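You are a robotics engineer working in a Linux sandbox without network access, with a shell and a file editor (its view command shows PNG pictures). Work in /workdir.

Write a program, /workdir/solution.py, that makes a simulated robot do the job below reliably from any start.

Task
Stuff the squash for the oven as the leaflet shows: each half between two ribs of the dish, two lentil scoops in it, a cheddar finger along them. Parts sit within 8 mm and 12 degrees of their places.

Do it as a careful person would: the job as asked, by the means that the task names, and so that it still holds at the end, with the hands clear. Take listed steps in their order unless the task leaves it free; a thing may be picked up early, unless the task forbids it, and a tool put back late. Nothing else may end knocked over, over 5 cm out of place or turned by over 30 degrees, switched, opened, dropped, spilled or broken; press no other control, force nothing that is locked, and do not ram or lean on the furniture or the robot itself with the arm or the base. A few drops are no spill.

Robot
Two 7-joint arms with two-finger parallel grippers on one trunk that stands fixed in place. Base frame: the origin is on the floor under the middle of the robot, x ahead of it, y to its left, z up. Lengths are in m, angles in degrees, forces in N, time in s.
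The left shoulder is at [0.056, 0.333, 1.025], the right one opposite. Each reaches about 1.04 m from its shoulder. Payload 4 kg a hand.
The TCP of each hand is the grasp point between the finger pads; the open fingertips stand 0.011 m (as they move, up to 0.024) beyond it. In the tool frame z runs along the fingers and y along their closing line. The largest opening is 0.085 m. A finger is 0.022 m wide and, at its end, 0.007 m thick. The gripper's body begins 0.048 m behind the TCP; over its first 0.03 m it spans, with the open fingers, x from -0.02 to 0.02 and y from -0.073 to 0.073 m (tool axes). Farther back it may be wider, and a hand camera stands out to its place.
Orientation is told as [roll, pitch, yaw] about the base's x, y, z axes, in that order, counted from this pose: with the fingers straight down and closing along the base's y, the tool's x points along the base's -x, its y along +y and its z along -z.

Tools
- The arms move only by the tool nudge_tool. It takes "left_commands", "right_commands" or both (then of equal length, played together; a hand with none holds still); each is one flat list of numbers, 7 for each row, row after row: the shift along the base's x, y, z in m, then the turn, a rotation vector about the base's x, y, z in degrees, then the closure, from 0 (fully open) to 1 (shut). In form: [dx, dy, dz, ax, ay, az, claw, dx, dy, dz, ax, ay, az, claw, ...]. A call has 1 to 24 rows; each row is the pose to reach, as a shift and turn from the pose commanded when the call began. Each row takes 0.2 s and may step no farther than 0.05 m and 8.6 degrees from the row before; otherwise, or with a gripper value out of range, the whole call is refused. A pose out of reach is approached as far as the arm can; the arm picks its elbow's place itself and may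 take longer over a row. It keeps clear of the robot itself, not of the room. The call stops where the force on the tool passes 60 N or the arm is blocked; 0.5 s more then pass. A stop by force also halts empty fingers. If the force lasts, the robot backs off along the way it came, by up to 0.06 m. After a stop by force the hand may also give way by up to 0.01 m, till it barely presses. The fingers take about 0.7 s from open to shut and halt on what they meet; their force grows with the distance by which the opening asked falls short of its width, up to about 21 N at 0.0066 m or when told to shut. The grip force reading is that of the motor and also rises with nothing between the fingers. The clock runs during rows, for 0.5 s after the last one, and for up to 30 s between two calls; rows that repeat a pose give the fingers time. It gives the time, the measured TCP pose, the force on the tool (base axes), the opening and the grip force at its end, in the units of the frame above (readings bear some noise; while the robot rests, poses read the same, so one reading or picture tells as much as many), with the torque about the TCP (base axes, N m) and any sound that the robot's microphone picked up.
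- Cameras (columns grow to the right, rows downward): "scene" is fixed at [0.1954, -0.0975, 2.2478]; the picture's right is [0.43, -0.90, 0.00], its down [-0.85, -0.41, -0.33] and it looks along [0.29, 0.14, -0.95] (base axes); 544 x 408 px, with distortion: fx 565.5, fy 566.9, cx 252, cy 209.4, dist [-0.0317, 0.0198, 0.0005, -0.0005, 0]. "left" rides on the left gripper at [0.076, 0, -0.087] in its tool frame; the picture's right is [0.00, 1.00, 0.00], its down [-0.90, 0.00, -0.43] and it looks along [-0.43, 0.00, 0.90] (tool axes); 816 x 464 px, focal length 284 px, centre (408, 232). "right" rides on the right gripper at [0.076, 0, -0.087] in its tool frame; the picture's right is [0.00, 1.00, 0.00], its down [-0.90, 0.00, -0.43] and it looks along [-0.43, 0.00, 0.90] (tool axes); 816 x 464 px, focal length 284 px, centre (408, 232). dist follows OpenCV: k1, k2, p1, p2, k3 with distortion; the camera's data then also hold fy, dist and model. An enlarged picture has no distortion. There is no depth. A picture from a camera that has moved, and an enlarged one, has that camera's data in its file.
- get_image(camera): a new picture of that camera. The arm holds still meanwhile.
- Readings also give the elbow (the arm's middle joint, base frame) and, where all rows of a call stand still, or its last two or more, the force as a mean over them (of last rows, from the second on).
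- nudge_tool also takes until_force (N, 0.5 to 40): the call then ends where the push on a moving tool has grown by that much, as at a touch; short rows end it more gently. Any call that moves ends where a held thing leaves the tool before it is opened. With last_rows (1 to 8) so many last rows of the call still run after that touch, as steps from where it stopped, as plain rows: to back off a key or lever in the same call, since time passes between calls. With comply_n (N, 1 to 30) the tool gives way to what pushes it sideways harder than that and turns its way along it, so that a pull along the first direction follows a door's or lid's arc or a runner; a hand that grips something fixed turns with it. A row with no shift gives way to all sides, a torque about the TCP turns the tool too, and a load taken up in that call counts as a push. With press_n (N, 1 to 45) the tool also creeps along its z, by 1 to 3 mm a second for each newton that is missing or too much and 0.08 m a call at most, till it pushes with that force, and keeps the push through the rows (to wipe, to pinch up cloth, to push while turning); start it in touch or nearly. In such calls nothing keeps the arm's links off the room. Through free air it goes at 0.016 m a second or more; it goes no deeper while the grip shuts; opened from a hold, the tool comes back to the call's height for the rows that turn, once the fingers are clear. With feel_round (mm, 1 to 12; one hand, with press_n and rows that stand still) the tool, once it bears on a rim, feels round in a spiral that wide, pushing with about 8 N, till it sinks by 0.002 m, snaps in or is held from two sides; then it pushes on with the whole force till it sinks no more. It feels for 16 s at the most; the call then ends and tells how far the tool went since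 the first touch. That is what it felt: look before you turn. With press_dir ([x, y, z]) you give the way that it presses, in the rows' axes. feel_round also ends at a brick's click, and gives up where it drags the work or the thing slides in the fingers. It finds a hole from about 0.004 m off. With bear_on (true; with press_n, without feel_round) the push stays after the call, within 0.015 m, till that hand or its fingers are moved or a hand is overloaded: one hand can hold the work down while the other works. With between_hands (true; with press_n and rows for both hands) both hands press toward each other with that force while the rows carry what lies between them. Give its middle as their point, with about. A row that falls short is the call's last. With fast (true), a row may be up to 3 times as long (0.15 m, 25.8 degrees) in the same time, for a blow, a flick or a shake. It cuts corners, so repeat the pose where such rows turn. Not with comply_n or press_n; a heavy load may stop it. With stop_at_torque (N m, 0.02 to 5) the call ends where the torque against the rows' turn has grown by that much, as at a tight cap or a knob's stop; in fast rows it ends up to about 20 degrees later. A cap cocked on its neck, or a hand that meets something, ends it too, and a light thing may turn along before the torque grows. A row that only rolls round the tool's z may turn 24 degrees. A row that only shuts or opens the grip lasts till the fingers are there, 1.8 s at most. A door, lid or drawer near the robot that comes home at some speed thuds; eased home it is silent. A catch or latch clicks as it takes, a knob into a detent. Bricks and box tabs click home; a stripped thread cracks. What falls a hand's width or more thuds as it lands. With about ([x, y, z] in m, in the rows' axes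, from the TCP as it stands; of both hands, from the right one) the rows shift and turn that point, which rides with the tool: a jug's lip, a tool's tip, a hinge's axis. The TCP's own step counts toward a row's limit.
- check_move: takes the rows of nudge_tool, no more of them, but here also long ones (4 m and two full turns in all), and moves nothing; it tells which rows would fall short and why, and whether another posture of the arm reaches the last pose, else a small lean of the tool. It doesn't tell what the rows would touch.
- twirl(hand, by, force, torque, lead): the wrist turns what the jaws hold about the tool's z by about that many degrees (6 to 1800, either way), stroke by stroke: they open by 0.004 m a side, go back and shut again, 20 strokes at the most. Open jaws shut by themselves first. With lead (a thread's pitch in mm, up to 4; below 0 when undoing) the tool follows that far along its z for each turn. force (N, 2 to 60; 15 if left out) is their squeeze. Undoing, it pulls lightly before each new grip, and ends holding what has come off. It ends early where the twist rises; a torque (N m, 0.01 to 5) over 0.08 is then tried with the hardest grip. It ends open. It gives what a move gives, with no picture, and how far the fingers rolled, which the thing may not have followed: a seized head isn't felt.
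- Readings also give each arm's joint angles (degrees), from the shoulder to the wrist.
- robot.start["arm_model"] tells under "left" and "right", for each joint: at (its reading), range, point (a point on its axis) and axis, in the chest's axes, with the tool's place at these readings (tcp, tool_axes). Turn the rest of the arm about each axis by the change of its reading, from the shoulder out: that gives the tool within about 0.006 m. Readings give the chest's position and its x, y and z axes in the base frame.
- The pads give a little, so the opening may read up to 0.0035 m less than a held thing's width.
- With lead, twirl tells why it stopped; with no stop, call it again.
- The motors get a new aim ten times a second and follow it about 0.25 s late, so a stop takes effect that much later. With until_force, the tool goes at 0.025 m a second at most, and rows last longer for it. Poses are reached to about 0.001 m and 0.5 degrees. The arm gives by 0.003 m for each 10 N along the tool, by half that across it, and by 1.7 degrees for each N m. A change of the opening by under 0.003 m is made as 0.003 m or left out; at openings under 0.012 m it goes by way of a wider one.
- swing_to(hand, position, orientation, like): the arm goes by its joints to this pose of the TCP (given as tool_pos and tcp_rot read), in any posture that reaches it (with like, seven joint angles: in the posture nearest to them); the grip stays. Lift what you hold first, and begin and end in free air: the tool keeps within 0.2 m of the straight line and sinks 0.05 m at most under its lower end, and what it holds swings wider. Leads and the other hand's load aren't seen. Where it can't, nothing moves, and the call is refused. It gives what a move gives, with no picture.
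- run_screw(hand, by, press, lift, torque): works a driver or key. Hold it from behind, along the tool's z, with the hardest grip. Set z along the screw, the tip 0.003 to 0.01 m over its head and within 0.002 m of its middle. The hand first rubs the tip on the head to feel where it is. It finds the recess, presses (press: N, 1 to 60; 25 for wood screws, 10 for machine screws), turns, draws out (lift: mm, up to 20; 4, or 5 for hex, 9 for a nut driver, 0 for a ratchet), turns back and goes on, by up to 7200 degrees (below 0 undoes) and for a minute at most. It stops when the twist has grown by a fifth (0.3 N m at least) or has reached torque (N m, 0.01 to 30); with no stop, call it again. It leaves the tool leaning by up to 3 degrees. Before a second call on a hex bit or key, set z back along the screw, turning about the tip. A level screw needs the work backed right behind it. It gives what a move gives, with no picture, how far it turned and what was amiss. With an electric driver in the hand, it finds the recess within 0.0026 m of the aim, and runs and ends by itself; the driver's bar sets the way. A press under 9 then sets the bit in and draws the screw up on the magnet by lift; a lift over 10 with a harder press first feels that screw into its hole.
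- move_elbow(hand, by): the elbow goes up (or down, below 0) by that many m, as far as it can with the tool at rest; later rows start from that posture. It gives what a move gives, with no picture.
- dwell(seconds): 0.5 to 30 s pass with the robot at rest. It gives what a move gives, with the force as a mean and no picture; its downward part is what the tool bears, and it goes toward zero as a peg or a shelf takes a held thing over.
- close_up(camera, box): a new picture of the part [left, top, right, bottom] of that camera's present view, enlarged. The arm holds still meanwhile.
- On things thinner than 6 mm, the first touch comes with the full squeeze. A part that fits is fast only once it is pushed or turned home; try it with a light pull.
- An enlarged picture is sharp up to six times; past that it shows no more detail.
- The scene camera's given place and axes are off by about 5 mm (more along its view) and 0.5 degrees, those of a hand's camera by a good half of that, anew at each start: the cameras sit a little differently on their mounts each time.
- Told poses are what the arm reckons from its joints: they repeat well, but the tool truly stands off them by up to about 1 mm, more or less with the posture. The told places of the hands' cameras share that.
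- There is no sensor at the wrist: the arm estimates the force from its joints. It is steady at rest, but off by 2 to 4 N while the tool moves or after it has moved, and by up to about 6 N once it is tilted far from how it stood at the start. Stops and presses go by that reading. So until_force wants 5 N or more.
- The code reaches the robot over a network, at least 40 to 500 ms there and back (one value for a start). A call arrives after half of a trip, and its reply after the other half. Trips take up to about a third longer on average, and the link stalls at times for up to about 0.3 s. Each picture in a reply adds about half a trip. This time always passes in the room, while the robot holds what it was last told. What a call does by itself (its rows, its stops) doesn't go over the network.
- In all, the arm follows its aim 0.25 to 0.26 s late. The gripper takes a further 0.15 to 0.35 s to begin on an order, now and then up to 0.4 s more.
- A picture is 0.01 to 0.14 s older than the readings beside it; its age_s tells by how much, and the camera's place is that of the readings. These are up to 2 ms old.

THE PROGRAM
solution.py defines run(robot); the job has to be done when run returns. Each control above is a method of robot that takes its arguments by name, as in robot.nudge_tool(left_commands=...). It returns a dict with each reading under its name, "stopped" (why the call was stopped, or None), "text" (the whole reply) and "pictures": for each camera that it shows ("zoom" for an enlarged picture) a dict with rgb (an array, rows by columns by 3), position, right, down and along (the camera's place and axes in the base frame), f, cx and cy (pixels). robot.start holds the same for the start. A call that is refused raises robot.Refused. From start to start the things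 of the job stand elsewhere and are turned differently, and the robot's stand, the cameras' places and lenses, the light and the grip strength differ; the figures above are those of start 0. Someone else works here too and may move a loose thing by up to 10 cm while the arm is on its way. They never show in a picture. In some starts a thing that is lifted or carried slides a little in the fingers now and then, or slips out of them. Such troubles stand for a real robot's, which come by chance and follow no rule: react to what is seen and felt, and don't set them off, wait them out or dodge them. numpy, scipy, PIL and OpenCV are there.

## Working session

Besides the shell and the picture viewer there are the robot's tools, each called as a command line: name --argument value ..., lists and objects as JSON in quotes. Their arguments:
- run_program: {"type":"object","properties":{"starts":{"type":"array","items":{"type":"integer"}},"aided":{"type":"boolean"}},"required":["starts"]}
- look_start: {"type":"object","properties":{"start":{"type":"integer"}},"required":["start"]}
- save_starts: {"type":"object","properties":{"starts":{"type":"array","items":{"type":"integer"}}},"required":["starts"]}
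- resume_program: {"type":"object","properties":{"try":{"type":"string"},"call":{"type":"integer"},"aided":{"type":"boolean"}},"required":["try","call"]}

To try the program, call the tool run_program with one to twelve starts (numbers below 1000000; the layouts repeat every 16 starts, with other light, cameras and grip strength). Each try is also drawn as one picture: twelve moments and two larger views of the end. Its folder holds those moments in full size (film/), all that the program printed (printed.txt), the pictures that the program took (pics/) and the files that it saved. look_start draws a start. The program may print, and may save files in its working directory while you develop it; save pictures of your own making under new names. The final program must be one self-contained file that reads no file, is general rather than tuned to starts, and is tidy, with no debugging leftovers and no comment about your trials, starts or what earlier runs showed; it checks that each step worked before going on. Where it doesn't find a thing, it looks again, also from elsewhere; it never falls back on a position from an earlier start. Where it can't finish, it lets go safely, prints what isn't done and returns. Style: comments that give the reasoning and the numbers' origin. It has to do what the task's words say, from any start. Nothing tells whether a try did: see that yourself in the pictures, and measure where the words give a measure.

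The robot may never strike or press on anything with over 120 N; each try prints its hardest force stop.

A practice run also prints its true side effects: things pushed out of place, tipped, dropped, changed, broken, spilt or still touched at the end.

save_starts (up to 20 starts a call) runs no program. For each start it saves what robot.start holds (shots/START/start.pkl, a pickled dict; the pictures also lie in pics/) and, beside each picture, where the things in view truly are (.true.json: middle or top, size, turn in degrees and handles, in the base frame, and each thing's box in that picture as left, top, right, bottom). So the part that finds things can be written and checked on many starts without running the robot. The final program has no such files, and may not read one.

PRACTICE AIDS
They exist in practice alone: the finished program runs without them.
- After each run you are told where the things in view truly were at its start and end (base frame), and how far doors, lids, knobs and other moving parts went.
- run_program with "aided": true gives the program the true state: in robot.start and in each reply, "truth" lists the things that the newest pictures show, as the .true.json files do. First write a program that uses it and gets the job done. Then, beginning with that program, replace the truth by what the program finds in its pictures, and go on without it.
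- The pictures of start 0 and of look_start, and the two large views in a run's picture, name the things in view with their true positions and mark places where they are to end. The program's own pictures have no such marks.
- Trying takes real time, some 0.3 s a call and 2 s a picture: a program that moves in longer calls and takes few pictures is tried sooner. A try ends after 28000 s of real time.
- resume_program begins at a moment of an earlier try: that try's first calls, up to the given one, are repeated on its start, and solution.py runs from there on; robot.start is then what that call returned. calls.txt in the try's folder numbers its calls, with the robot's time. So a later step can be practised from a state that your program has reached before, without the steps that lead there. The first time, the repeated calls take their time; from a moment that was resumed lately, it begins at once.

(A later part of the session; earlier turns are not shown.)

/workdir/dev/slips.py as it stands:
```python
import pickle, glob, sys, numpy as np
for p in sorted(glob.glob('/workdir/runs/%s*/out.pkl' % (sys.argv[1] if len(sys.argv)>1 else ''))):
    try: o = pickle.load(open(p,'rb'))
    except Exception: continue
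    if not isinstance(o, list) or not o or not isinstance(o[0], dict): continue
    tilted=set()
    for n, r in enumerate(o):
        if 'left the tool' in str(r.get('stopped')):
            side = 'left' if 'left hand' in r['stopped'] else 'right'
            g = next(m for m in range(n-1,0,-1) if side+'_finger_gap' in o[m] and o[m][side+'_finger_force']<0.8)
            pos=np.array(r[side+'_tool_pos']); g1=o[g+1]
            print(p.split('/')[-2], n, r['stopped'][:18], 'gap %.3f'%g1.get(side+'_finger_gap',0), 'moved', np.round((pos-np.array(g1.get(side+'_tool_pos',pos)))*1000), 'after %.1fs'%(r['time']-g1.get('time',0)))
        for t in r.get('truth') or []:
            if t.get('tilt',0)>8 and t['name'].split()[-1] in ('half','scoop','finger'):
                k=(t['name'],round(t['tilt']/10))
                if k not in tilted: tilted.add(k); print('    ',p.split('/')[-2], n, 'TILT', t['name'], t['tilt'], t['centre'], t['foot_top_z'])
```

```bash
cd /workdir && sed -n 760,1010p dev/main.py; echo ------; cat dev/log.py; echo -----; cat dev/stress.py; cat dev/lg.sh
```

```text
        loose = [thing for thing in scene.of(kind) if thing not in placed]
        places = sorted(scene.open_places(kind), key=across)
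        free = sorted((thing for thing in loose if len(self.misses(thing)) < 4),
                      key=lambda thing: 0.2 * len(self.misses(thing)) - thing.match)[:len(places)]
        for thing in sorted(free, key=lambda thing: scene.dish.outside(thing.pos)):
            clear = [place for place in places
                     if all(other.outside(place.points).min() > 0 for other in loose if other is not thing)]
            if scene.in_dish(thing):
                return thing, min(clear, key=thing.off, default=None)
            if kind is CHEDDAR and clear == places:
                return thing, places[sorted(free, key=across).index(thing)]
            if clear:
                return thing, max(clear, key=lambda p: (round(abs(across(p) - across(thing)), 2), p.pos[0]))
        return None

    def ways(self, thing):
        """The headings and leans in which a thing can be gripped: with the width to grip, the lean
        that stands it up, and the tilt left then. A cheddar on its edge is turned by its ends."""
        kind, askew = thing.kind, thing.tilt > ASKEW
        step = {HALF: 180, SCOOP: 15, CHEDDAR: 90}[kind]
        for heading in np.arange(-180, 181, step) + (0 if kind is SCOOP else thing.yaw):
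            if abs(heading) > 105:   # farther round, the wrist would be beyond the thing
                continue
            usual = not askew and (kind is SCOOP or abs(fold(heading - thing.yaw)) < 45)
            width = kind.width if usual or kind is HALF else np.ptp(turn(-heading).apply(thing.points)[:, 1])
            up = turn(-heading).apply(thing.rot.apply(UP))
            pitch = np.degrees(np.arctan2(up[0], up[2])) if askew else 0
            for lean in sorted({*kind.leans, *LEANS}):
                end_lean = np.clip(lean + pitch, LEANS[0], LEANS[-1])
                tilt_left = np.degrees(np.arccos(np.clip(turn(lean - end_lean, 'y').apply(up)[2], -1, 1)))
                yield heading, lean, width, end_lean, tilt_left, usual and lean in kind.leans

    def grasps(self, thing, place):
        """Every grasp that has room, with a cost. The costs rank what is given up first where it
        is tight: heading, then lean and opening, then depth, and last the margin for the fingers."""
        scene, kind = self.scene, thing.kind
        obstacles = [scene.dish] + [other for other in scene.things if other is not thing and other.off(thing) < 0.15]
        waist = thing.at((kind.waist - kind.height / 2) * UP)
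        lowest, top = max(thing.bottom, scene.level) + kind.low, thing.top
        for heading, lean, width, end_lean, tilt_left, direct in self.ways(thing):
            rot, direct = attitude(heading, lean), direct and place is not None
            side = -1 if lean < 0 else 1
            corner = rot.apply([-0.011 * side, 0, finger_tip(width)])   # the pads' lowest, from the TCP

            def tcp(level):
                """The waist lies in the middle of the wedge that opens above the corner."""
                ahead = min((max(waist[2] - level, 0) + 0.005) / np.tan(np.radians(45 + abs(lean))), 0.01)
                return np.r_[waist[:2], level] - turn(heading).apply([side * ahead, 0, 0]) - corner

            for spare, margin in product((0.014, 0.009, 0.006), (0.004, 0.001, -0.002)):
                fingers = rot.apply(gripper_points(round(width, 3), round(width + spare, 3)))
                level = lowest + scene.lift(tcp(lowest) + fingers, obstacles, margin)
                if level > lowest:
                    level += scene.lift(tcp(level) + fingers, obstacles, margin)
                if level > top - 0.0035 or width + spare > FULL_OPENING:
                    continue
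                # A grip that ends above the waist only just holds: it needs steep fingers, and no turn.
                weak = level > waist[2]
                cost = abs(heading) / 90 + 200 * (level - lowest) + 150 * (0.014 - spare) + 500 * (0.004 - margin)
                cost += 800 * (level - waist[2]) + abs(lean) / 20 if weak else 0
                cost += 0.6 * kind.leans.index(lean) if direct else 3 + (thing.tilt if weak else tilt_left) / 15
                offset = rot.inv().apply(thing.pos - tcp(level))
                for hand in (self.left, self.right):
                    yield cost, Grasp(hand, heading, lean, lean if weak else end_lean, offset, width, width + spare, direct)

    def plan(self, thing, place):
        """The cheapest grasp within reach: best with the hand on that side, and unlike any that failed."""
        missed, beside = self.misses(thing), thing.pos[1] - self.scene.area.pos[1]

        def price(option):
            cost, grasp = option
            hand = grasp.hand
            return (cost + 10 * max(0, -hand.sign * beside) + 0.2 * (hand is not self.hand)
                    + 0.3 * (grasp.heading * hand.sign > 0)
                    + sum(1 for old in missed if old and abs(old.heading - grasp.heading) + abs(old.lean - grasp.lean) < 20))

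        for _, grasp in sorted(self.grasps(thing, place), key=price):
            poses = [grasp.pose(thing.pos)] + ([grasp.pose(place.pos, place.yaw)] if grasp.direct else [])
            if all(grasp.hand.reaches(*pose) for pose in poses):
                return grasp
        return None

    def inspect(self, thing):
        """Look at a part from above, and from three sides too unless it plainly lies flat on the
        board. Gives it as it is now (None if it has gone) and the view from above."""
        scene = self.scene
        hand = self.hand if scene.in_dish(thing) else self.left if thing.pos[1] > scene.area.pos[1] else self.right
        above = self.look_down(hand, thing.pos, 0.10)
        scene.update(above)
        thing = min((other for other in scene.of(thing.kind) if other.off(thing) < 0.025), key=thing.off, default=None)
        if thing and (scene.in_dish(thing) or thing.match < 0.95 or thing.kind is SCOOP and above.smooth(thing)):
            sides = [self.look_down(hand, thing.pos + [x, y, 0], 0.10) for x, y in ((0, 0.08), (-0.07, 0), (0, -0.08))]
            scene.things.remove(thing)
            thing = scene.examine(thing, [above] + sides)
            scene.things.append(thing)
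        return thing, above

    def pick(self, thing, place):
        """Grip a part. Gives the grasp and the part as it was gripped, or None."""
        scene = self.scene
        thing, above = self.inspect(thing)
        if thing is None:
            return None
        grasp = self.plan(thing, place)
        self.missed.append((thing, grasp))
        if grasp is None:
            return None
        # A last look with the fingers 0.012 over all that is near, in case it has just been moved.
        hand, (pos, rot) = self.use(grasp.hand), grasp.pose(thing.pos)
        tops = [other.top for other in scene.things + [scene.dish] if other.outside(thing.pos) < 0.045]
        tips = (pos + rot.apply(gripper_points(grasp.width)))[:, 2].min()
        pos = pos + (max(tops) + 0.012 - tips) * UP
        if not hand.travel(pos, rot, max(self.safe_height, pos[2]), grasp.opening):
            return None
        near = hand.look()
        close, both = fit(thing, [near]), fit(thing, [above, near], height=0.01)
        if not grasp.direct:   # the views from all round told its pose better than this one can
            close = replace(thing, match=close.match + 0.2)
        if close.match < 0.4 or close.off(thing) > 0.008:
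            return None
        if thing.tilt < 1 and abs(thing.bottom - scene.level) < 0.002 and abs(both.bottom - scene.level) < 0.005:
            scene.levels.append(both.bottom - 0.0005)   # each part on the board tells its height anew
            scene.level = np.median(scene.levels)
            close.pos[2] = scene.level + thing.kind.height / 2
        if thing.kind is not SCOOP:
            grasp.heading += fold(close.yaw - thing.yaw)
        if hand.lower(*grasp.pose(close.pos)) > (0.003 if grasp.direct else 0.006) or not hand.take_hold(grasp.width):
            return None
        scene.things.remove(thing)
        self.missed.pop()
        return grasp, close

    def sight(self, place, view):
        """Find what a held part is to go on, in the same view as the part: errors then cancel."""
        if place.kind is HALF:
            return self.scene.locate_dish(view)
        half = min(self.scene.of(HALF), key=place.off)
        again = fit(half, [view])
        if again.match > 0.6:
            half.pos, half.rot = again.pos, again.rot
        return again.match > 0.6

    def deliver(self, grasp, held, place):
        """Carry a part (held is its pose in the tool frame) to its place, and let it down there."""
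        scene, hand, kind = self.scene, grasp.hand, held.kind
        pos, rot = grasp.pose(place.pos, place.yaw)
        if not hand.move((np.r_[pos[:2], hand.pos[2]], rot), step=0.025):
            return False
        fingers, floor = gripper_points(grasp.width, grasp.width + LET_GO), 0
        for lowered in (False, True):
            view = hand.look()
            if not (hand.holds() and (self.sight(place, view) or lowered)):
                return False
            place = min(scene.places(kind), key=place.off)
            # It may have slid in the fingers. Too little of a scoop shows to tell its height.
            expected = Thing(kind, hand.pos + hand.rot.apply(held.pos), hand.rot * held.rot)
            seen, slid = fit(expected, [view]), fit(expected, [view], height=0.01)
            if kind is not SCOOP and slid.pos[2] < seen.pos[2] - 0.003:
                seen = slid
            if seen.match > 0.4:   # sideways, the pads centre it better than a picture does
                held = Thing(kind, hand.rot.inv().apply(seen.pos - hand.pos) * [1, 0, 1], hand.rot.inv() * seen.rot)
            rot = hand.rot if kind is SCOOP else turn(fold(place.yaw - replace(held, rot=hand.rot * held.rot).yaw)) * hand.rot
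            pos = place.pos + 0.001 * UP - rot.apply(held.pos)
            # The hollow is too narrow for the fingers, so a scoop is let go just over the rim.
            obstacles = [thing for thing in scene.things if thing.off(place) < 0.12] + [scene.dish]
            pos[2] = max(pos[2] + scene.lift(pos + rot.apply(fingers), obstacles, 0.001), floor)
            if np.linalg.norm(pos - hand.pos) > 0.0012 and hand.lower(pos, rot) > 0.012:
                return False
            if hand.pos[2] > pos[2] + 0.002:   # it touched down early: take the push off it again
                floor = hand.pos[2] + 0.002
        return True

    def lay_aside(self, grasp, held):
        """Put a held part down on a free spot of the board, turned as near to upright as the hand
        can; from there it falls level. The board's middle line is 0.022 before that of the dish."""
        scene, hand = self.scene, grasp.hand
        rot = attitude(0, grasp.end_lean)
        part = rot.apply(held.points)
        shape = np.r_[part, rot.apply(gripper_points(min(grasp.width + LET_GO, FULL_OPENING)))]
        shape = shape[shape[:, 2] < shape[:, 2].min() + 0.05]
        spots = [scene.area.at([x - 0.022, side * y, 0]) - part.mean(0)
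                 for x in (0, -0.04, 0.03) for side in (1, -1) for y in np.arange(0.19, 0.35, 0.015)]
        spots = [np.r_[spot[:2], scene.level + 0.002 - shape[:, 2].min()] for spot in spots]

        def merit(pos):
            room = min(thing.outside(pos + shape).min() for thing in scene.things + [scene.dish])
            return hand.reaches(pos, rot), min(room, 0.015) - 0.03 * np.linalg.norm(pos - hand.pos)

        pos = max(spots, key=merit)
        over = np.r_[pos[:2], hand.pos[2]]
        if hand.move((over, attitude(0, grasp.lean)), (over, rot), step=0.025) or hand.holds():
            hand.lower(pos, rot)
        hand.grip(grasp.width + LET_GO)

    def transfer(self, thing, place):
        """Move one part, and tell whether it was then seen to sit in its place."""
        scene, kind = self.scene, thing.kind
        picked = self.pick(thing, place)
        if picked is None:
            return False
        grasp, part = picked
        hand = grasp.hand
        held = Thing(kind, hand.rot.inv().apply(part.pos - hand.pos), hand.rot.inv() * part.rot)
        # Carried low, so that it doesn't fall far: 0.011 over the tallest thing.
        tallest = max(other.top for other in scene.things + [scene.dish])
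        height = hand.pos[2] + max(tallest + 0.011 - part.bottom, 0.02)
        if not (hand.rise(height, step=0.012) and hand.holds() and grasp.direct and self.deliver(grasp, held, place)):
            if hand.holds():
                hand.rise(height, step=0.012)
                self.lay_aside(grasp, held)
            return False
        hand.grip(grasp.width + LET_GO)
        place = min(scene.places(kind), key=place.off)
        scene.things.append(replace(place))
        view = self.look_down(hand, min(scene.places(HALF), key=place.off).pos, 0.10)
        scene.locate_dish(view)
        scene.update(view)
        return scene.occupant(min(scene.places(kind), key=place.off)) is not None

    def work(self):
        """Survey, then move parts until a step of the leaflet is through or something is amiss."""
        self.prepare()
        idle = 0
        for _ in range(ROUNDS):
            if not self.survey(again=idle > 0) or self.scene.stage() is None:
                return
            kind = self.scene.stage()
            job = self.next_job(kind)
            idle = 0 if job else idle + 1
            if idle > 1:
                return
            while job and self.transfer(*job) and self.scene.stage() is kind:
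                job = self.next_job(kind)


def run(robot):
    cook = Cook(robot)
    cook.work()
    for hand in (cook.hand, cook.left, cook.right):
        hand.rest()
    scene = cook.scene
    if scene.dish is None:
        print('Nothing is done: the dish was not found.')
        return
    undone = [f'{len(scene.open_places(kind))} x {kind.name}' for kind in PARTS if scene.open_places(kind)]
    print('Not in place: ' + ', '.join(undone) if undone else 'All three halves are stuffed.')
------


# ---------------------------------------------------------------- development only
import pickle, time, traceback
_LOG = {'out': [], 'lines': [], 'n': 0, 't': 0}
def _fmt(w):
    if isinstance(w, Thing):
        s = '<%s %.1f %.1f %.1f y%.1f t%.0f m%.2f s%.2f' % (w.kind.name.split()[-1][:5], *(w.pos * 1000), w.yaw, w.tilt, w.match, w.seen)
        T = [t for t in _LOG.get('truth') or [] if w.kind.name.split()[-1] in t['name'] and 'plate' not in t['name']]
        if T:
            t = min(T, key=lambda t: np.linalg.norm(np.array(t['centre'][:2]) - w.pos[:2]))
            d = 1000 * (w.pos - t['centre'])
            s += ' err %.1f %.1f %.1f' % tuple(d) + ('' if w.kind is SCOOP else ' %.1f' % fold(w.yaw - t['yaw'] - 90)) + (' TILT%d' % t['tilt'] if t['tilt'] > 2 else '')
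        return s + '>'
    if isinstance(w, Grasp): return '[%s h%.0f l%.0f>%.0f w%.1f o%.0f %s off%s]' % (w.hand.side, w.heading, w.lean, w.end_lean, w.width * 1000, w.opening * 1000, 'direct' if w.direct else 'ASIDE', _fmt(w.offset))
    if isinstance(w, np.ndarray): return str(np.round(w * (1000 if abs(w).max() < 2 else 1), 1).tolist())
    if isinstance(w, (tuple, list)): return ' '.join(_fmt(x) for x in w if not isinstance(x, View))
    return ('%.4g' % w) if isinstance(w, float) else str(w)
def note(*words):
    _LOG['lines'].append('%d %.0fs ' % (_LOG['n'], _LOG['t']) + ' '.join(_fmt(w) for w in words))
def _wrap(cls, name, after):
    f = getattr(cls, name)
    def g(s, *a, **k):
        r = f(s, *a, **k); after(s, r, *a, **k); return r
    setattr(cls, name, g)
_wrap(Hand, 'play', lambda s, r, poses, **k: r or note('stopped', s.side, str(s.reply['stopped'])[:60], s.reading('wrist_force'), poses[-1][0] - s.pos, np.array(s.reading('joint angles'))))
_wrap(Hand, 'take_hold', lambda s, r, w: note('grip' if r else 'NOGRIP', w, s.opening, s.reading('finger_gap'), s.reading('finger_force')))
_wrap(Hand, 'calibrate', lambda s, r: note('calibrate', s.side, r, s.mount - CAMERA, s.white.round()))
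_wrap(Cook, 'survey', lambda s, r, again: note('survey', again, s.scene.dish, *s.scene.things))
_wrap(Cook, 'inspect', lambda s, r, t: note('inspect', r[0]))
_wrap(Cook, 'plan', lambda s, r, t, p: note('plan' if r else 'NOPLAN', r))
_wrap(Cook, 'pick', lambda s, r, t, p: note('picked', r[1]) if r else note('NOPICK'))
_wrap(Cook, 'deliver', lambda s, r, g, h, p: r or note('NODELIVER'))
_wrap(Cook, 'lay_aside', lambda s, r, g, h: note('LAID', g.hand.pos))
_wrap(Cook, 'transfer', lambda s, r, t, p: note('done' if r else 'TROUBLE', *[x for x in s.scene.things if r and x.off(p) < 0.03]))
_wrap(Scene, 'examine', lambda s, r, g, v: (r.tilt > 3 or r.match < 0.7) and note('examined', r))
class _Log:
    def __init__(s, robot):
        s.r = robot; s.start = robot.start; s.Refused = robot.Refused
        _LOG['out'].append(dict({k: v for k, v in robot.start.items() if k != 'pictures'}, call='start', args={}))
    def __getattr__(s, k):
        f = getattr(s.r, k)
        def g(**kw):
            r = f(**kw); q = dict(r); q['call'] = k; q['args'] = kw; _LOG['out'].append(q)
            _LOG['n'] += 1; _LOG['t'] = r.get('time', _LOG['t'])
            if r.get('pictures'): _LOG['truth'] = r.get('truth')
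            if k == 'swing_to': note('SWING')
            return {a: b for a, b in r.items() if a != 'truth'}
        return g
_run = run
def run(robot):
    try: _run(_Log(robot))
    except Exception:
        note(traceback.format_exc()); print(traceback.format_exc()[-600:])
    finally:
        pickle.dump(_LOG['out'], open('out.pkl', 'wb')); open('log.txt', 'w').write('\n'.join(_LOG['lines']) + '\n')
        T = {}
        for r in _LOG['out'][-12:]:
            for t in r.get('truth') or []: T[tuple(t['centre'])] = t['tilt'] if t['name'].split()[-1] in ('half', 'scoop', 'finger') else 0
        print('calls', _LOG['n'], 'troubles', sum('TROUBLE' in l for l in _LOG['lines']), 'drops', _LOG.get('drops', 0), 'max tilt', max(T.values(), default=None))
-----


# ---------------------------------------------------------------- stress test: lets go of parts on purpose
ROUNDS = 30
_P = {0.056: 0.45, 0.031: 0.4, 0.028: 0.5}
_get = _Log.__getattr__
def _stress(s, k):
    g = _get(s, k)
    if k != 'nudge_tool': return g
    def h(**kw):
        if 'rng' not in _LOG: _LOG['rng'] = np.random.default_rng(int(abs(s.start['right_joint angles'][0] * 1000 + s.start['left_tool_pos'][1] * 1e5)))
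        rng = _LOG['rng']
        side = 'left' if 'left_commands' in kw else 'right'; rows = np.array(kw[side + '_commands']).reshape(-1, 7)
        last = next(r for r in _LOG['out'][::-1] if side + '_finger_force' in r); gap = last[side + '_finger_gap']
        if last[side + '_finger_force'] > 0.8 and np.linalg.norm(rows[-1, :2]) > 0.09 and rng.random() < _P[min(_P, key=lambda w: abs(w - gap))] and _LOG.get('drops', 0) < 7:
            n = len(rows); k0 = int(rng.uniform(0.25, 0.9) * n)
            rows[k0:, 6] -= 0.1; rows = rows[:k0 + 3]
            r = g(**{side + '_commands': rows.ravel().tolist()}); r['stopped'] = 'FAKE DROP'; _LOG['drops'] = _LOG.get('drops', 0) + 1
            note('FAKE', gap, k0, n); return r
        return g(**kw)
    return h
_Log.__getattr__ = _stress
#!/bin/bash
# lg.sh run a b : compact log
awk -v a=$2 -v b=$3 '$1>=a && $1<=b' runs/$1/log.txt | grep -v -E "calibrate|examined" | sed -E 's/^([0-9]+ [0-9]+s survey [A-Za-z]+ <dish [0-9.-]+ [0-9.-]+).*/\1/; s/ off\[.*\]\]/]/; s/ s[01]\.[0-9]+//g; s/^([0-9]+) [0-9]+s/\1/; s/^([0-9]+ done).*/\1/' | cut -c1-${4:-130} | grep -v -E "^[0-9]+ (TROUBLE|picked|NOPICK)"
```

```bash
cd /workdir && cat dev/main.py dev/log.py > solution.py && python -c "import ast;ast.parse(open('solution.py').read())"
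```

```text
(no output)
```

run_program --starts '[48,49,50,51,52,53]' --aided true

```text
start 48: the program ran to its end; ended at 521 s after 269 calls; force stops 0; side effects: none; picture: runs/021_start48/film.png
truly, at the start (base frame, m): hollow squash half middle [0.712, 0.455, 0.775], turned -90.0 degrees; lentil stuffing scoop middle [0.747, -0.095, 0.773], turned -90.0 degrees; lentil stuffing scoop middle [0.68, -0.077, 0.773], turned -76.0 degrees; cheddar finger middle [0.602, 0.425, 0.765], turned 0.0 degrees; hollow squash half middle [0.712, 0.372, 0.775], turned -90.0 degrees; lentil stuffing scoop middle [0.756, -0.155, 0.773], turned -68.0 degrees; lentil stuffing scoop middle [0.672, -0.165, 0.773], turned -90.0 degrees; cheddar finger middle [0.602, 0.31, 0.765], turned 0.0 degrees; hollow squash half middle [0.712, 0.289, 0.775], turned -90.0 degrees; lentil stuffing scoop middle [0.747, -0.235, 0.773], turned -90.0 degrees; lentil stuffing scoop middle [0.672, -0.235, 0.773], turned -90.0 degrees; cheddar finger middle [0.602, -0.165, 0.765], turned 0.0 degrees; walnut carving board middle [0.672, 0.1, 0.755], turned -90.0 degrees; ribbed oven dish middle [0.694, 0.1, 0.773], turned -90.0 degrees; squash leaflet middle [0.933, -0.068, 0.883], turned -83.0 degrees
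truly, at the end (base frame, m): hollow squash half middle [0.692, 0.181, 0.78], turned -90.0 degrees; lentil stuffing scoop middle [0.674, 0.181, 0.79], turned -90.0 degrees; lentil stuffing scoop middle [0.71, 0.182, 0.79], turned -74.0 degrees; cheddar finger middle [0.693, 0.182, 0.809], turned 91.0 degrees; hollow squash half middle [0.693, 0.101, 0.78], turned -90.0 degrees; lentil stuffing scoop middle [0.711, 0.101, 0.79], turned -72.0 degrees; lentil stuffing scoop middle [0.674, 0.101, 0.79], turned -82.0 degrees; cheddar finger middle [0.694, 0.102, 0.809], turned 90.0 degrees; hollow squash half middle [0.694, 0.019, 0.78], turned -90.0 degrees; lentil stuffing scoop middle [0.712, 0.019, 0.79], turned -91.0 degrees; lentil stuffing scoop middle [0.677, 0.019, 0.79], turned -91.0 degrees; cheddar finger middle [0.695, 0.018, 0.809], turned -90.0 degrees; cream side plate middle [0.76, 0.658, 0.76], turned -8.0 degrees
All three halves are stuffed.
calls 269 troubles 1 drops 0 max tilt 0

start 49: the program ran to its end; ended at 473 s after 271 calls; force stops 0; side effects: none; picture: runs/021_start49/film.png
truly, at the start (base frame, m): hollow squash half middle [0.712, 0.255, 0.775], turned -90.0 degrees; lentil stuffing scoop middle [0.747, -0.295, 0.773], turned -90.0 degrees; lentil stuffing scoop middle [0.66, -0.308, 0.773], turned 34.0 degrees; cheddar finger middle [0.602, 0.225, 0.765], turned 0.0 degrees; hollow squash half middle [0.712, 0.172, 0.775], turned -90.0 degrees; lentil stuffing scoop middle [0.754, -0.346, 0.773], turned 129.0 degrees; lentil stuffing scoop middle [0.672, -0.365, 0.773], turned -90.0 degrees; cheddar finger middle [0.589, 0.104, 0.765], turned -114.0 degrees; hollow squash half middle [0.712,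 0.089, 0.775], turned -90.0 degrees; lentil stuffing scoop middle [0.735, -0.429, 0.773], turned -157.0 degrees; lentil stuffing scoop middle [0.672, -0.435, 0.773], turned -90.0 degrees; cheddar finger middle [0.602, -0.365, 0.765], turned 0.0 degrees; walnut carving board middle [0.672, -0.1, 0.755], turned -90.0 degrees; ribbed oven dish middle [0.694, -0.1, 0.773], turned -90.0 degrees
truly, at the end (base frame, m): hollow squash half middle [0.693, -0.018, 0.78], turned -90.0 degrees; lentil stuffing scoop middle [0.711, -0.018, 0.79], turned -60.0 degrees; lentil stuffing scoop middle [0.677, -0.017, 0.79], turned -47.0 degrees; cheddar finger middle [0.694, -0.018, 0.809], turned 90.0 degrees; hollow squash half middle [0.693, -0.1, 0.78], turned -90.0 degrees; lentil stuffing scoop middle [0.712, -0.099, 0.79], turned 133.0 degrees; lentil stuffing scoop middle [0.674, -0.1, 0.79], turned -90.0 degrees; cheddar finger middle [0.693, -0.099, 0.809], turned -90.0 degrees; hollow squash half middle [0.692, -0.182, 0.78], turned -91.0 degrees; lentil stuffing scoop middle [0.707, -0.185, 0.79], turned -156.0 degrees; lentil stuffing scoop middle [0.673, -0.183, 0.79], turned -90.0 degrees; cheddar finger middle [0.692, -0.182, 0.809], turned -91.0 degrees; cream side plate middle [0.708, 0.46, 0.76], turned -17.0 degrees
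All three halves are stuffed.
calls 271 troubles 1 drops 0 max tilt 0

start 50: the program ran to its end; ended at 438 s after 269 calls; force stops 0; side effects: none; picture: runs/021_start50/film.png
truly, at the start (base frame, m): hollow squash half middle [0.662, 0.355, 0.775], turned -90.0 degrees; lentil stuffing scoop middle [0.703, -0.214, 0.773], turned 85.0 degrees; lentil stuffing scoop middle [0.622, -0.195, 0.773], turned -90.0 degrees; cheddar finger middle [0.552, 0.325, 0.765], turned 0.0 degrees; hollow squash half middle [0.662, 0.272, 0.775], turned -90.0 degrees; lentil stuffing scoop middle [0.697, -0.265, 0.773], turned -90.0 degrees; lentil stuffing scoop middle [0.622, -0.265, 0.773], turned -90.0 degrees; cheddar finger middle [0.552, 0.21, 0.765], turned 0.0 degrees; hollow squash half middle [0.662, 0.189, 0.775], turned -90.0 degrees; lentil stuffing scoop middle [0.697, -0.335, 0.773], turned -90.0 degrees; lentil stuffing scoop middle [0.622, -0.335, 0.773], turned -90.0 degrees; cheddar finger middle [0.552, -0.265, 0.765], turned 0.0 degrees; ribbed oven dish middle [0.644, 0.0, 0.773], turned -90.0 degrees; walnut carving board middle [0.622, 0.0, 0.755], turned -90.0 degrees; squash leaflet middle [0.864, -0.166, 0.883], turned -90.0 degrees; cream side plate middle [0.657, 0.55, 0.76], turned 4.0 degrees
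truly, at the end (base frame, m): hollow squash half middle [0.642, 0.081, 0.78], turned -90.0 degrees; lentil stuffing scoop middle [0.623, 0.082, 0.79], turned 44.0 degrees; lentil stuffing scoop middle [0.658, 0.08, 0.79], turned -90.0 degrees; cheddar finger middle [0.643, 0.081, 0.809], turned 91.0 degrees; hollow squash half middle [0.643, -0.001, 0.78], turned -90.0 degrees; lentil stuffing scoop middle [0.625, -0.001, 0.79], turned -90.0 degrees; lentil stuffing scoop middle [0.661, -0.002, 0.79], turned -90.0 degrees; cheddar finger middle [0.645, -0.001, 0.809], turned 90.0 degrees; hollow squash half middle [0.643, -0.082, 0.78], turned -90.0 degrees; lentil stuffing scoop middle [0.662, -0.083, 0.79], turned -90.0 degrees; lentil stuffing scoop middle [0.625, -0.082, 0.79], turned -90.0 degrees; cheddar finger middle [0.644, -0.082, 0.809], turned -90.0 degrees; cream side plate middle [0.657, 0.55, 0.76], turned 4.0 degrees
All three halves are stuffed.
calls 269 troubles 1 drops 0 max tilt 0

start 51: the program ran to its end; ended at 426 s after 248 calls; force stops 0; side effects: none; picture: runs/021_start51/film.png
truly, at the start (base frame, m): hollow squash half middle [0.612, 0.355, 0.775], turned -90.0 degrees; lentil stuffing scoop middle [0.647, -0.195, 0.773], turned -90.0 degrees; lentil stuffing scoop middle [0.572, -0.195, 0.773], turned -90.0 degrees; cheddar finger middle [0.485, 0.319, 0.765], turned -4.0 degrees; hollow squash half middle [0.612, 0.272, 0.775], turned -90.0 degrees; lentil stuffing scoop middle [0.647, -0.265, 0.773], turned -90.0 degrees; lentil stuffing scoop middle [0.572, -0.265, 0.773], turned -90.0 degrees; cheddar finger middle [0.49, 0.22, 0.765], turned -38.0 degrees; hollow squash half middle [0.612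, 0.189, 0.775], turned -90.0 degrees; lentil stuffing scoop middle [0.647, -0.335, 0.773], turned -90.0 degrees; lentil stuffing scoop middle [0.561, -0.326, 0.773], turned 115.0 degrees; cheddar finger middle [0.5, -0.278, 0.765], turned 167.0 degrees; ribbed oven dish middle [0.594, 0.0, 0.773], turned -90.0 degrees; walnut carving board middle [0.572, 0.0, 0.755], turned -90.0 degrees; dinner fork middle [0.805, 0.167, 0.772], turned 19.0 degrees; piece of stuffing middle [0.863, 0.23, 0.769], turned -51.0 degrees
truly, at the end (base frame, m): hollow squash half middle [0.593, 0.082, 0.78], turned -90.0 degrees; lentil stuffing scoop middle [0.61, 0.08, 0.79], turned -91.0 degrees; lentil stuffing scoop middle [0.574, 0.082, 0.79], turned -91.0 degrees; cheddar finger middle [0.594, 0.082, 0.809], turned 91.0 degrees; hollow squash half middle [0.593, 0.0, 0.78], turned -90.0 degrees; lentil stuffing scoop middle [0.612, 0.001, 0.79], turned -91.0 degrees; lentil stuffing scoop middle [0.575, 0.001, 0.79], turned -90.0 degrees; cheddar finger middle [0.593, 0.0, 0.809], turned -90.0 degrees; hollow squash half middle [0.593, -0.082, 0.78], turned -90.0 degrees; lentil stuffing scoop middle [0.61, -0.084, 0.79], turned -91.0 degrees; lentil stuffing scoop middle [0.571, -0.081, 0.79], turned 117.0 degrees; cheddar finger middle [0.594, -0.083, 0.809], turned 90.0 degrees; cream side plate middle [0.598, 0.543, 0.76], turned 0.0 degrees
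All three halves are stuffed.
calls 248 troubles 0 drops 0 max tilt 0

start 52: the program ran to its end; ended at 446 s after 264 calls; force stops 0; side effects: none; picture: runs/021_start52/film.png
truly, at the start (base frame, m): hollow squash half middle [0.662, 0.405, 0.775], turned -90.0 degrees; lentil stuffing scoop middle [0.697, -0.145, 0.773], turned -90.0 degrees; lentil stuffing scoop middle [0.622, -0.145, 0.773], turned -90.0 degrees; cheddar finger middle [0.552, 0.375, 0.765], turned 0.0 degrees; hollow squash half middle [0.662, 0.322, 0.775], turned -90.0 degrees; lentil stuffing scoop middle [0.697, -0.215, 0.773], turned -90.0 degrees; lentil stuffing scoop middle [0.622, -0.215, 0.773], turned -90.0 degrees; cheddar finger middle [0.552, 0.26, 0.765], turned 0.0 degrees; hollow squash half middle [0.662, 0.239, 0.775], turned -90.0 degrees; lentil stuffing scoop middle [0.697, -0.285, 0.773], turned -90.0 degrees; lentil stuffing scoop middle [0.622, -0.285, 0.773], turned -90.0 degrees; cheddar finger middle [0.532, -0.224, 0.765], turned -67.0 degrees; walnut carving board middle [0.622, 0.05, 0.755], turned -90.0 degrees; ribbed oven dish middle [0.644, 0.05, 0.773], turned -90.0 degrees
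truly, at the end (base frame, m): hollow squash half middle [0.643, 0.132, 0.78], turned -90.0 degrees; lentil stuffing scoop middle [0.625, 0.132, 0.79], turned -90.0 degrees; lentil stuffing scoop middle [0.663, 0.13, 0.79], turned -90.0 degrees; cheddar finger middle [0.645, 0.132, 0.809], turned 91.0 degrees; hollow squash half middle [0.643, 0.05, 0.78], turned -90.0 degrees; lentil stuffing scoop middle [0.66, 0.051, 0.79], turned -90.0 degrees; lentil stuffing scoop middle [0.624, 0.05, 0.79], turned -90.0 degrees; cheddar finger middle [0.644, 0.049, 0.809], turned 90.0 degrees; hollow squash half middle [0.643, -0.033, 0.78], turned -90.0 degrees; lentil stuffing scoop middle [0.661, -0.032, 0.79], turned -90.0 degrees; lentil stuffing scoop middle [0.624, -0.033, 0.79], turned -90.0 degrees; cheddar finger middle [0.644, -0.033, 0.809], turned -90.0 degrees; cream side plate middle [0.698, 0.611, 0.76], turned 8.0 degrees
All three halves are stuffed.
calls 264 troubles 1 drops 0 max tilt 0

start 53: the program ran to its end; ended at 425 s after 246 calls; force stops 0; side effects: none; picture: runs/021_start53/film.png
truly, at the start (base frame, m): hollow squash half middle [0.712, 0.255, 0.775], turned -90.0 degrees; lentil stuffing scoop middle [0.747, -0.295, 0.773], turned -90.0 degrees; lentil stuffing scoop middle [0.666, -0.309, 0.773], turned -96.0 degrees; cheddar finger middle [0.583, 0.217, 0.765], turned 161.0 degrees; hollow squash half middle [0.712, 0.172, 0.775], turned -90.0 degrees; lentil stuffing scoop middle [0.747, -0.365, 0.773], turned -90.0 degrees; lentil stuffing scoop middle [0.672, -0.365, 0.773], turned -90.0 degrees; cheddar finger middle [0.588, 0.11, 0.765], turned -89.0 degrees; hollow squash half middle [0.712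, 0.089, 0.775], turned -90.0 degrees; lentil stuffing scoop middle [0.747, -0.435, 0.773], turned -90.0 degrees; lentil stuffing scoop middle [0.672, -0.435, 0.773], turned -90.0 degrees; cheddar finger middle [0.602, -0.365, 0.765], turned 0.0 degrees
truly, at the end (base frame, m): hollow squash half middle [0.692, -0.019, 0.78], turned -90.0 degrees; lentil stuffing scoop middle [0.708, -0.019, 0.79], turned -90.0 degrees; lentil stuffing scoop middle [0.674, -0.019, 0.79], turned -99.0 degrees; cheddar finger middle [0.693, -0.019, 0.809], turned 90.0 degrees; hollow squash half middle [0.692, -0.1, 0.78], turned -90.0 degrees; lentil stuffing scoop middle [0.709, -0.1, 0.79], turned -89.0 degrees; lentil stuffing scoop middle [0.674, -0.1, 0.79], turned -90.0 degrees; cheddar finger middle [0.693, -0.1, 0.809], turned -89.0 degrees; hollow squash half middle [0.693, -0.182, 0.78], turned -90.0 degrees; lentil stuffing scoop middle [0.711, -0.183, 0.79], turned -91.0 degrees; lentil stuffing scoop middle [0.675, -0.182, 0.79], turned -90.0 degrees; cheddar finger middle [0.694, -0.182, 0.809], turned -90.0 degrees; cream side plate middle [0.745, 0.448, 0.76], turned -10.0 degrees
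All three halves are stuffed.
calls 246 troubles 0 drops 0 max tilt 0
```

```bash
cd /workdir && for s in 48 49 50 52; do echo == $s; grep -n -E "TROUBLE|stopped|NOGRIP|NOPLAN|NOPICK|NODELIVER|LAID|SWING|ASIDE" runs/021_start$s/log.txt | cut -c1-200; done; python dev/slips.py 021
```

```text
== 48
1:6 27s SWING
56:188 351s stopped left stopped in row 5 (left hand): the held thing left the tool;  0.2 0.8 -0.7 [0.0, 0.6, 8.0] [-19.0, 47.5, -28.0, 82.2, 12.8, 54.4, 81.9]
57:188 351s TROUBLE
== 49
27:101 178s NOPICK
28:101 178s TROUBLE
== 50
60:206 327s stopped right stopped in row 7 (right hand): the held thing left the tool; 0.6 0.7 0.4 [0.0, -0.1, 0.9] [18.6, 38.7, 27.6, 94.7, -33.3, 55.5, 114.4]
61:206 327s TROUBLE
== 52
16:52 98s NOPICK
17:52 98s TROUBLE
021_start48 188 stopped in row 5 ( gap 0.028 moved [ 0. -1. 47.] after 1.5s
021_start50 206 stopped in row 7 ( gap 0.028 moved [ 0.  0. 64.] after 2.3s
```

View /workdir/runs/021_start49/film.png

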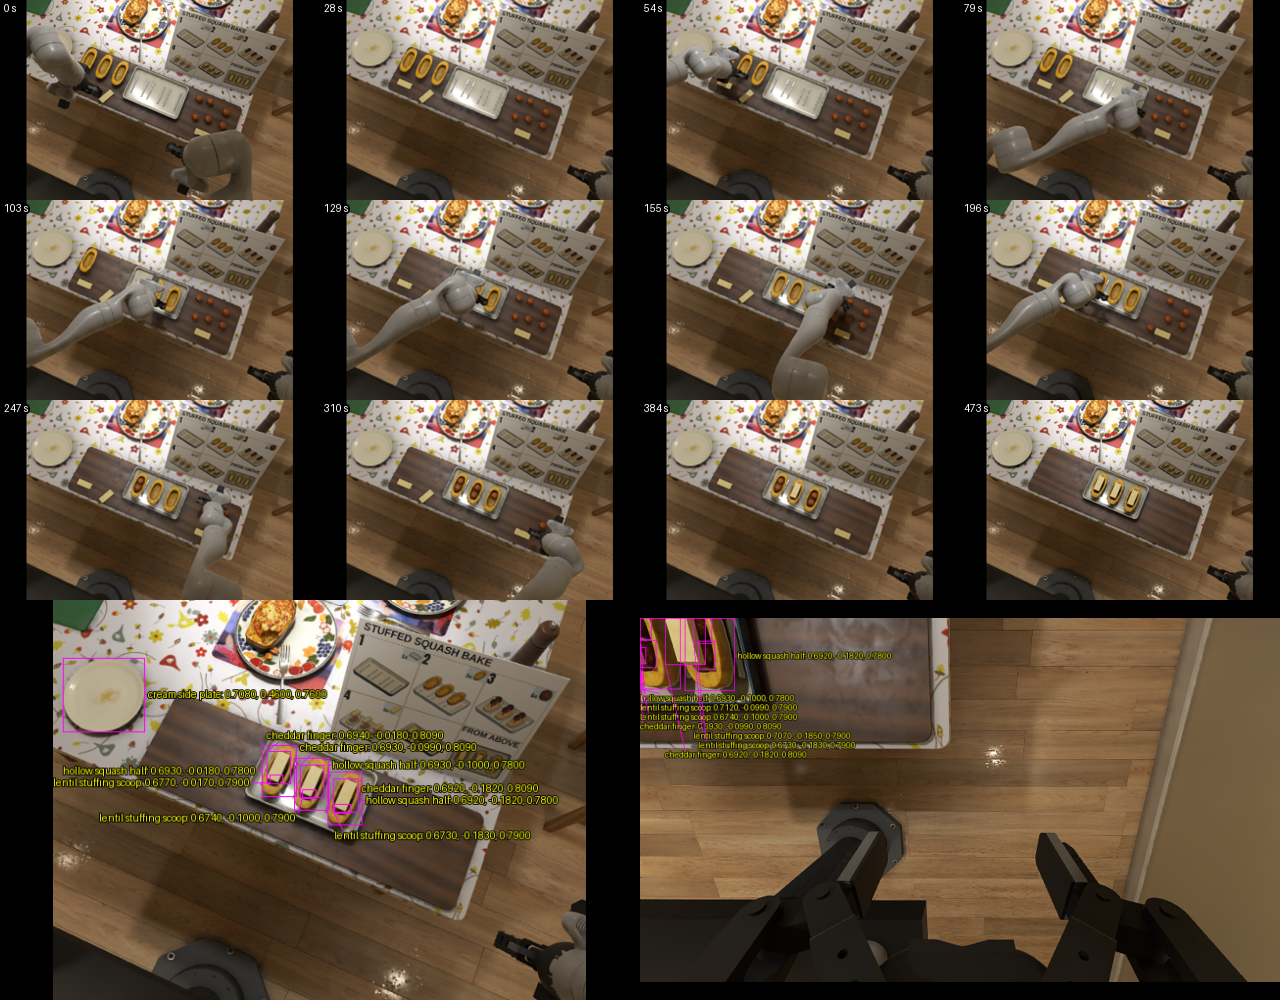

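```bash
cd /workdir && cp dev/main.py dev/main_v3b.py && cat dev/main.py dev/log.py dev/stress.py > solution.py
```

```text
(no output)
```

run_program --starts '[41,42,44,45]' --aided true

```text
start 41: the program ran to its end; ended at 1259 s after 616 calls; force stops 0; side effects: none; picture: runs/022_start41/film.png
truly, at the start (base frame, m): hollow squash half middle [0.662, 0.405, 0.775], turned -90.0 degrees; lentil stuffing scoop middle [0.689, -0.152, 0.773], turned 116.0 degrees; lentil stuffing scoop middle [0.633, -0.157, 0.773], turned -67.0 degrees; cheddar finger middle [0.552, 0.375, 0.765], turned 0.0 degrees; hollow squash half middle [0.662, 0.322, 0.775], turned -90.0 degrees; lentil stuffing scoop middle [0.697, -0.215, 0.773], turned -90.0 degrees; lentil stuffing scoop middle [0.635, -0.21, 0.773], turned -7.0 degrees; cheddar finger middle [0.566, 0.244, 0.765], turned -10.0 degrees; hollow squash half middle [0.662, 0.239, 0.775], turned -90.0 degrees; lentil stuffing scoop middle [0.697, -0.285, 0.773], turned -90.0 degrees; lentil stuffing scoop middle [0.622, -0.285, 0.773], turned -90.0 degrees; cheddar finger middle [0.552, -0.215, 0.765], turned 0.0 degrees; ribbed oven dish middle [0.644, 0.05, 0.773], turned -90.0 degrees; walnut carving board middle [0.622, 0.05, 0.755], turned -90.0 degrees
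truly, at the end (base frame, m): hollow squash half middle [0.642, 0.131, 0.78], turned -90.0 degrees; lentil stuffing scoop middle [0.659, 0.131, 0.79], turned 114.0 degrees; lentil stuffing scoop middle [0.624, 0.132, 0.79], turned -167.0 degrees; cheddar finger middle [0.644, 0.132, 0.809], turned 89.0 degrees; hollow squash half middle [0.643, 0.05, 0.78], turned -90.0 degrees; lentil stuffing scoop middle [0.66, -0.028, 0.79], turned 23.0 degrees; lentil stuffing scoop middle [0.66, 0.051, 0.79], turned -17.0 degrees; cheddar finger middle [0.644, 0.05, 0.809], turned 90.0 degrees; hollow squash half middle [0.642, -0.029, 0.78], turned -91.0 degrees; lentil stuffing scoop middle [0.628, 0.052, 0.79], turned 165.0 degrees; lentil stuffing scoop middle [0.623, -0.029, 0.79], turned -91.0 degrees; cheddar finger middle [0.643, -0.029, 0.809], turned 89.0 degrees; cream side plate middle [0.65, 0.631, 0.76], turned 16.0 degrees
All three halves are stuffed.
calls 616 troubles 13 drops 7 max tilt 0

start 42: the program ran to its end; ended at 1612 s after 729 calls; force stops 0; side effects: none; picture: runs/022_start42/film.png
truly, at the start (base frame, m): hollow squash half middle [0.712, 0.405, 0.775], turned -90.0 degrees; lentil stuffing scoop middle [0.747, -0.145, 0.773], turned -90.0 degrees; lentil stuffing scoop middle [0.672, -0.145, 0.773], turned -90.0 degrees; cheddar finger middle [0.602, 0.375, 0.765], turned 0.0 degrees; hollow squash half middle [0.712, 0.322, 0.775], turned -90.0 degrees; lentil stuffing scoop middle [0.747, -0.215, 0.773], turned -90.0 degrees; lentil stuffing scoop middle [0.672, -0.215, 0.773], turned -90.0 degrees; cheddar finger middle [0.602, 0.26, 0.765], turned 0.0 degrees; hollow squash half middle [0.712,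 0.239, 0.775], turned -90.0 degrees; lentil stuffing scoop middle [0.734, -0.269, 0.773], turned -128.0 degrees; lentil stuffing scoop middle [0.672, -0.285, 0.773], turned -90.0 degrees; cheddar finger middle [0.593, -0.217, 0.765], turned -161.0 degrees; walnut carving board middle [0.672, 0.05, 0.755], turned -90.0 degrees; ribbed oven dish middle [0.694, 0.05, 0.773], turned -90.0 degrees
truly, at the end (base frame, m): hollow squash half middle [0.693, 0.051, 0.78], turned -90.0 degrees; lentil stuffing scoop middle [0.707, -0.032, 0.79], turned -46.0 degrees; lentil stuffing scoop middle [0.711, 0.051, 0.79], turned -14.0 degrees; cheddar finger middle [0.693, 0.132, 0.809], turned 90.0 degrees; hollow squash half middle [0.693, 0.133, 0.78], turned -90.0 degrees; lentil stuffing scoop middle [0.676, -0.032, 0.79], turned -46.0 degrees; lentil stuffing scoop middle [0.71, 0.132, 0.79], turned -91.0 degrees; cheddar finger middle [0.693, 0.05, 0.809], turned 90.0 degrees; hollow squash half middle [0.693, -0.032, 0.78], turned -90.0 degrees; lentil stuffing scoop middle [0.674, 0.133, 0.79], turned -131.0 degrees; lentil stuffing scoop middle [0.675, 0.051, 0.79], turned -91.0 degrees; cheddar finger middle [0.693, -0.033, 0.809], turned -90.0 degrees; cream side plate middle [0.754, 0.612, 0.76], turned -7.0 degrees
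All three halves are stuffed.
calls 729 troubles 15 drops 7 max tilt 3

start 44: the program ran to its end; ended at 854 s after 439 calls; force stops 0; side effects: none; picture: runs/022_start44/film.png
truly, at the start (base frame, m): hollow squash half middle [0.662, 0.305, 0.775], turned -90.0 degrees; lentil stuffing scoop middle [0.697, -0.245, 0.773], turned -90.0 degrees; lentil stuffing scoop middle [0.622, -0.245, 0.773], turned -90.0 degrees; cheddar finger middle [0.552, 0.275, 0.765], turned 0.0 degrees; hollow squash half middle [0.662, 0.222, 0.775], turned -90.0 degrees; lentil stuffing scoop middle [0.697, -0.315, 0.773], turned -90.0 degrees; lentil stuffing scoop middle [0.613, -0.305, 0.773], turned 131.0 degrees; cheddar finger middle [0.552, 0.16, 0.765], turned 0.0 degrees; hollow squash half middle [0.662, 0.139, 0.775], turned -90.0 degrees; lentil stuffing scoop middle [0.697, -0.385, 0.773], turned -90.0 degrees; lentil stuffing scoop middle [0.622, -0.385, 0.773], turned -90.0 degrees; cheddar finger middle [0.552, -0.315, 0.765], turned 0.0 degrees; ribbed oven dish middle [0.644, -0.05, 0.773], turned -90.0 degrees; walnut carving board middle [0.622, -0.05, 0.755], turned -90.0 degrees; dinner fork middle [0.855, 0.117, 0.772], turned 19.0 degrees
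truly, at the end (base frame, m): hollow squash half middle [0.642, 0.031, 0.78], turned -91.0 degrees; lentil stuffing scoop middle [0.661, -0.049, 0.79], turned -106.0 degrees; lentil stuffing scoop middle [0.654, 0.034, 0.79], turned -84.0 degrees; cheddar finger middle [0.644, 0.031, 0.809], turned 90.0 degrees; hollow squash half middle [0.643, -0.05, 0.78], turned -90.0 degrees; lentil stuffing scoop middle [0.624, -0.049, 0.79], turned -106.0 degrees; lentil stuffing scoop middle [0.621, 0.032, 0.79], turned 133.0 degrees; cheddar finger middle [0.644, -0.05, 0.809], turned 90.0 degrees; hollow squash half middle [0.643, -0.133, 0.78], turned -90.0 degrees; lentil stuffing scoop middle [0.663, -0.134, 0.79], turned -65.0 degrees; lentil stuffing scoop middle [0.625, -0.133, 0.79], turned -90.0 degrees; cheddar finger middle [0.644, -0.133, 0.809], turned -89.0 degrees; cream side plate middle [0.658, 0.532, 0.76], turned -5.0 degrees
All three halves are stuffed.
calls 439 troubles 7 drops 6 max tilt 0

start 45: the program ran to its end; ended at 929 s after 486 calls; force stops 0; side effects: none; picture: runs/022_start45/film.png
truly, at the start (base frame, m): hollow squash half middle [0.662, 0.405, 0.775], turned -90.0 degrees; lentil stuffing scoop middle [0.697, -0.145, 0.773], turned -90.0 degrees; lentil stuffing scoop middle [0.622, -0.145, 0.773], turned -90.0 degrees; cheddar finger middle [0.552, 0.375, 0.765], turned 0.0 degrees; hollow squash half middle [0.662, 0.322, 0.775], turned -90.0 degrees; lentil stuffing scoop middle [0.694, -0.198, 0.773], turned -160.0 degrees; lentil stuffing scoop middle [0.622, -0.215, 0.773], turned -90.0 degrees; cheddar finger middle [0.542, 0.274, 0.765], turned 47.0 degrees; hollow squash half middle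 [0.662, 0.239, 0.775], turned -90.0 degrees; lentil stuffing scoop middle [0.697, -0.285, 0.773], turned -90.0 degrees; lentil stuffing scoop middle [0.62, -0.268, 0.773], turned -62.0 degrees; cheddar finger middle [0.552, -0.215, 0.765], turned 0.0 degrees; walnut carving board middle [0.622, 0.05, 0.755], turned -90.0 degrees; ribbed oven dish middle [0.644, 0.05, 0.773], turned -90.0 degrees; dinner fork middle [0.855, 0.217, 0.772], turned 19.0 degrees
truly, at the end (base frame, m): hollow squash half middle [0.642, 0.132, 0.78], turned -90.0 degrees; lentil stuffing scoop middle [0.666, 0.132, 0.79], turned -137.0 degrees; lentil stuffing scoop middle [0.625, 0.132, 0.79], turned -90.0 degrees; cheddar finger middle [0.644, 0.132, 0.809], turned 90.0 degrees; hollow squash half middle [0.643, 0.05, 0.78], turned -90.0 degrees; lentil stuffing scoop middle [0.656, 0.049, 0.79], turned -166.0 degrees; lentil stuffing scoop middle [0.623, 0.05, 0.79], turned -134.0 degrees; cheddar finger middle [0.644, 0.05, 0.809], turned 90.0 degrees; hollow squash half middle [0.643, -0.032, 0.78], turned -90.0 degrees; lentil stuffing scoop middle [0.625, -0.031, 0.79], turned -90.0 degrees; lentil stuffing scoop middle [0.661, -0.032, 0.79], turned -63.0 degrees; cheddar finger middle [0.644, -0.031, 0.809], turned 90.0 degrees; cream side plate middle [0.734, 0.615, 0.76], turned -15.0 degrees
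Not in place: 1 x lentil scoop
calls 486 troubles 8 drops 6 max tilt 0
```

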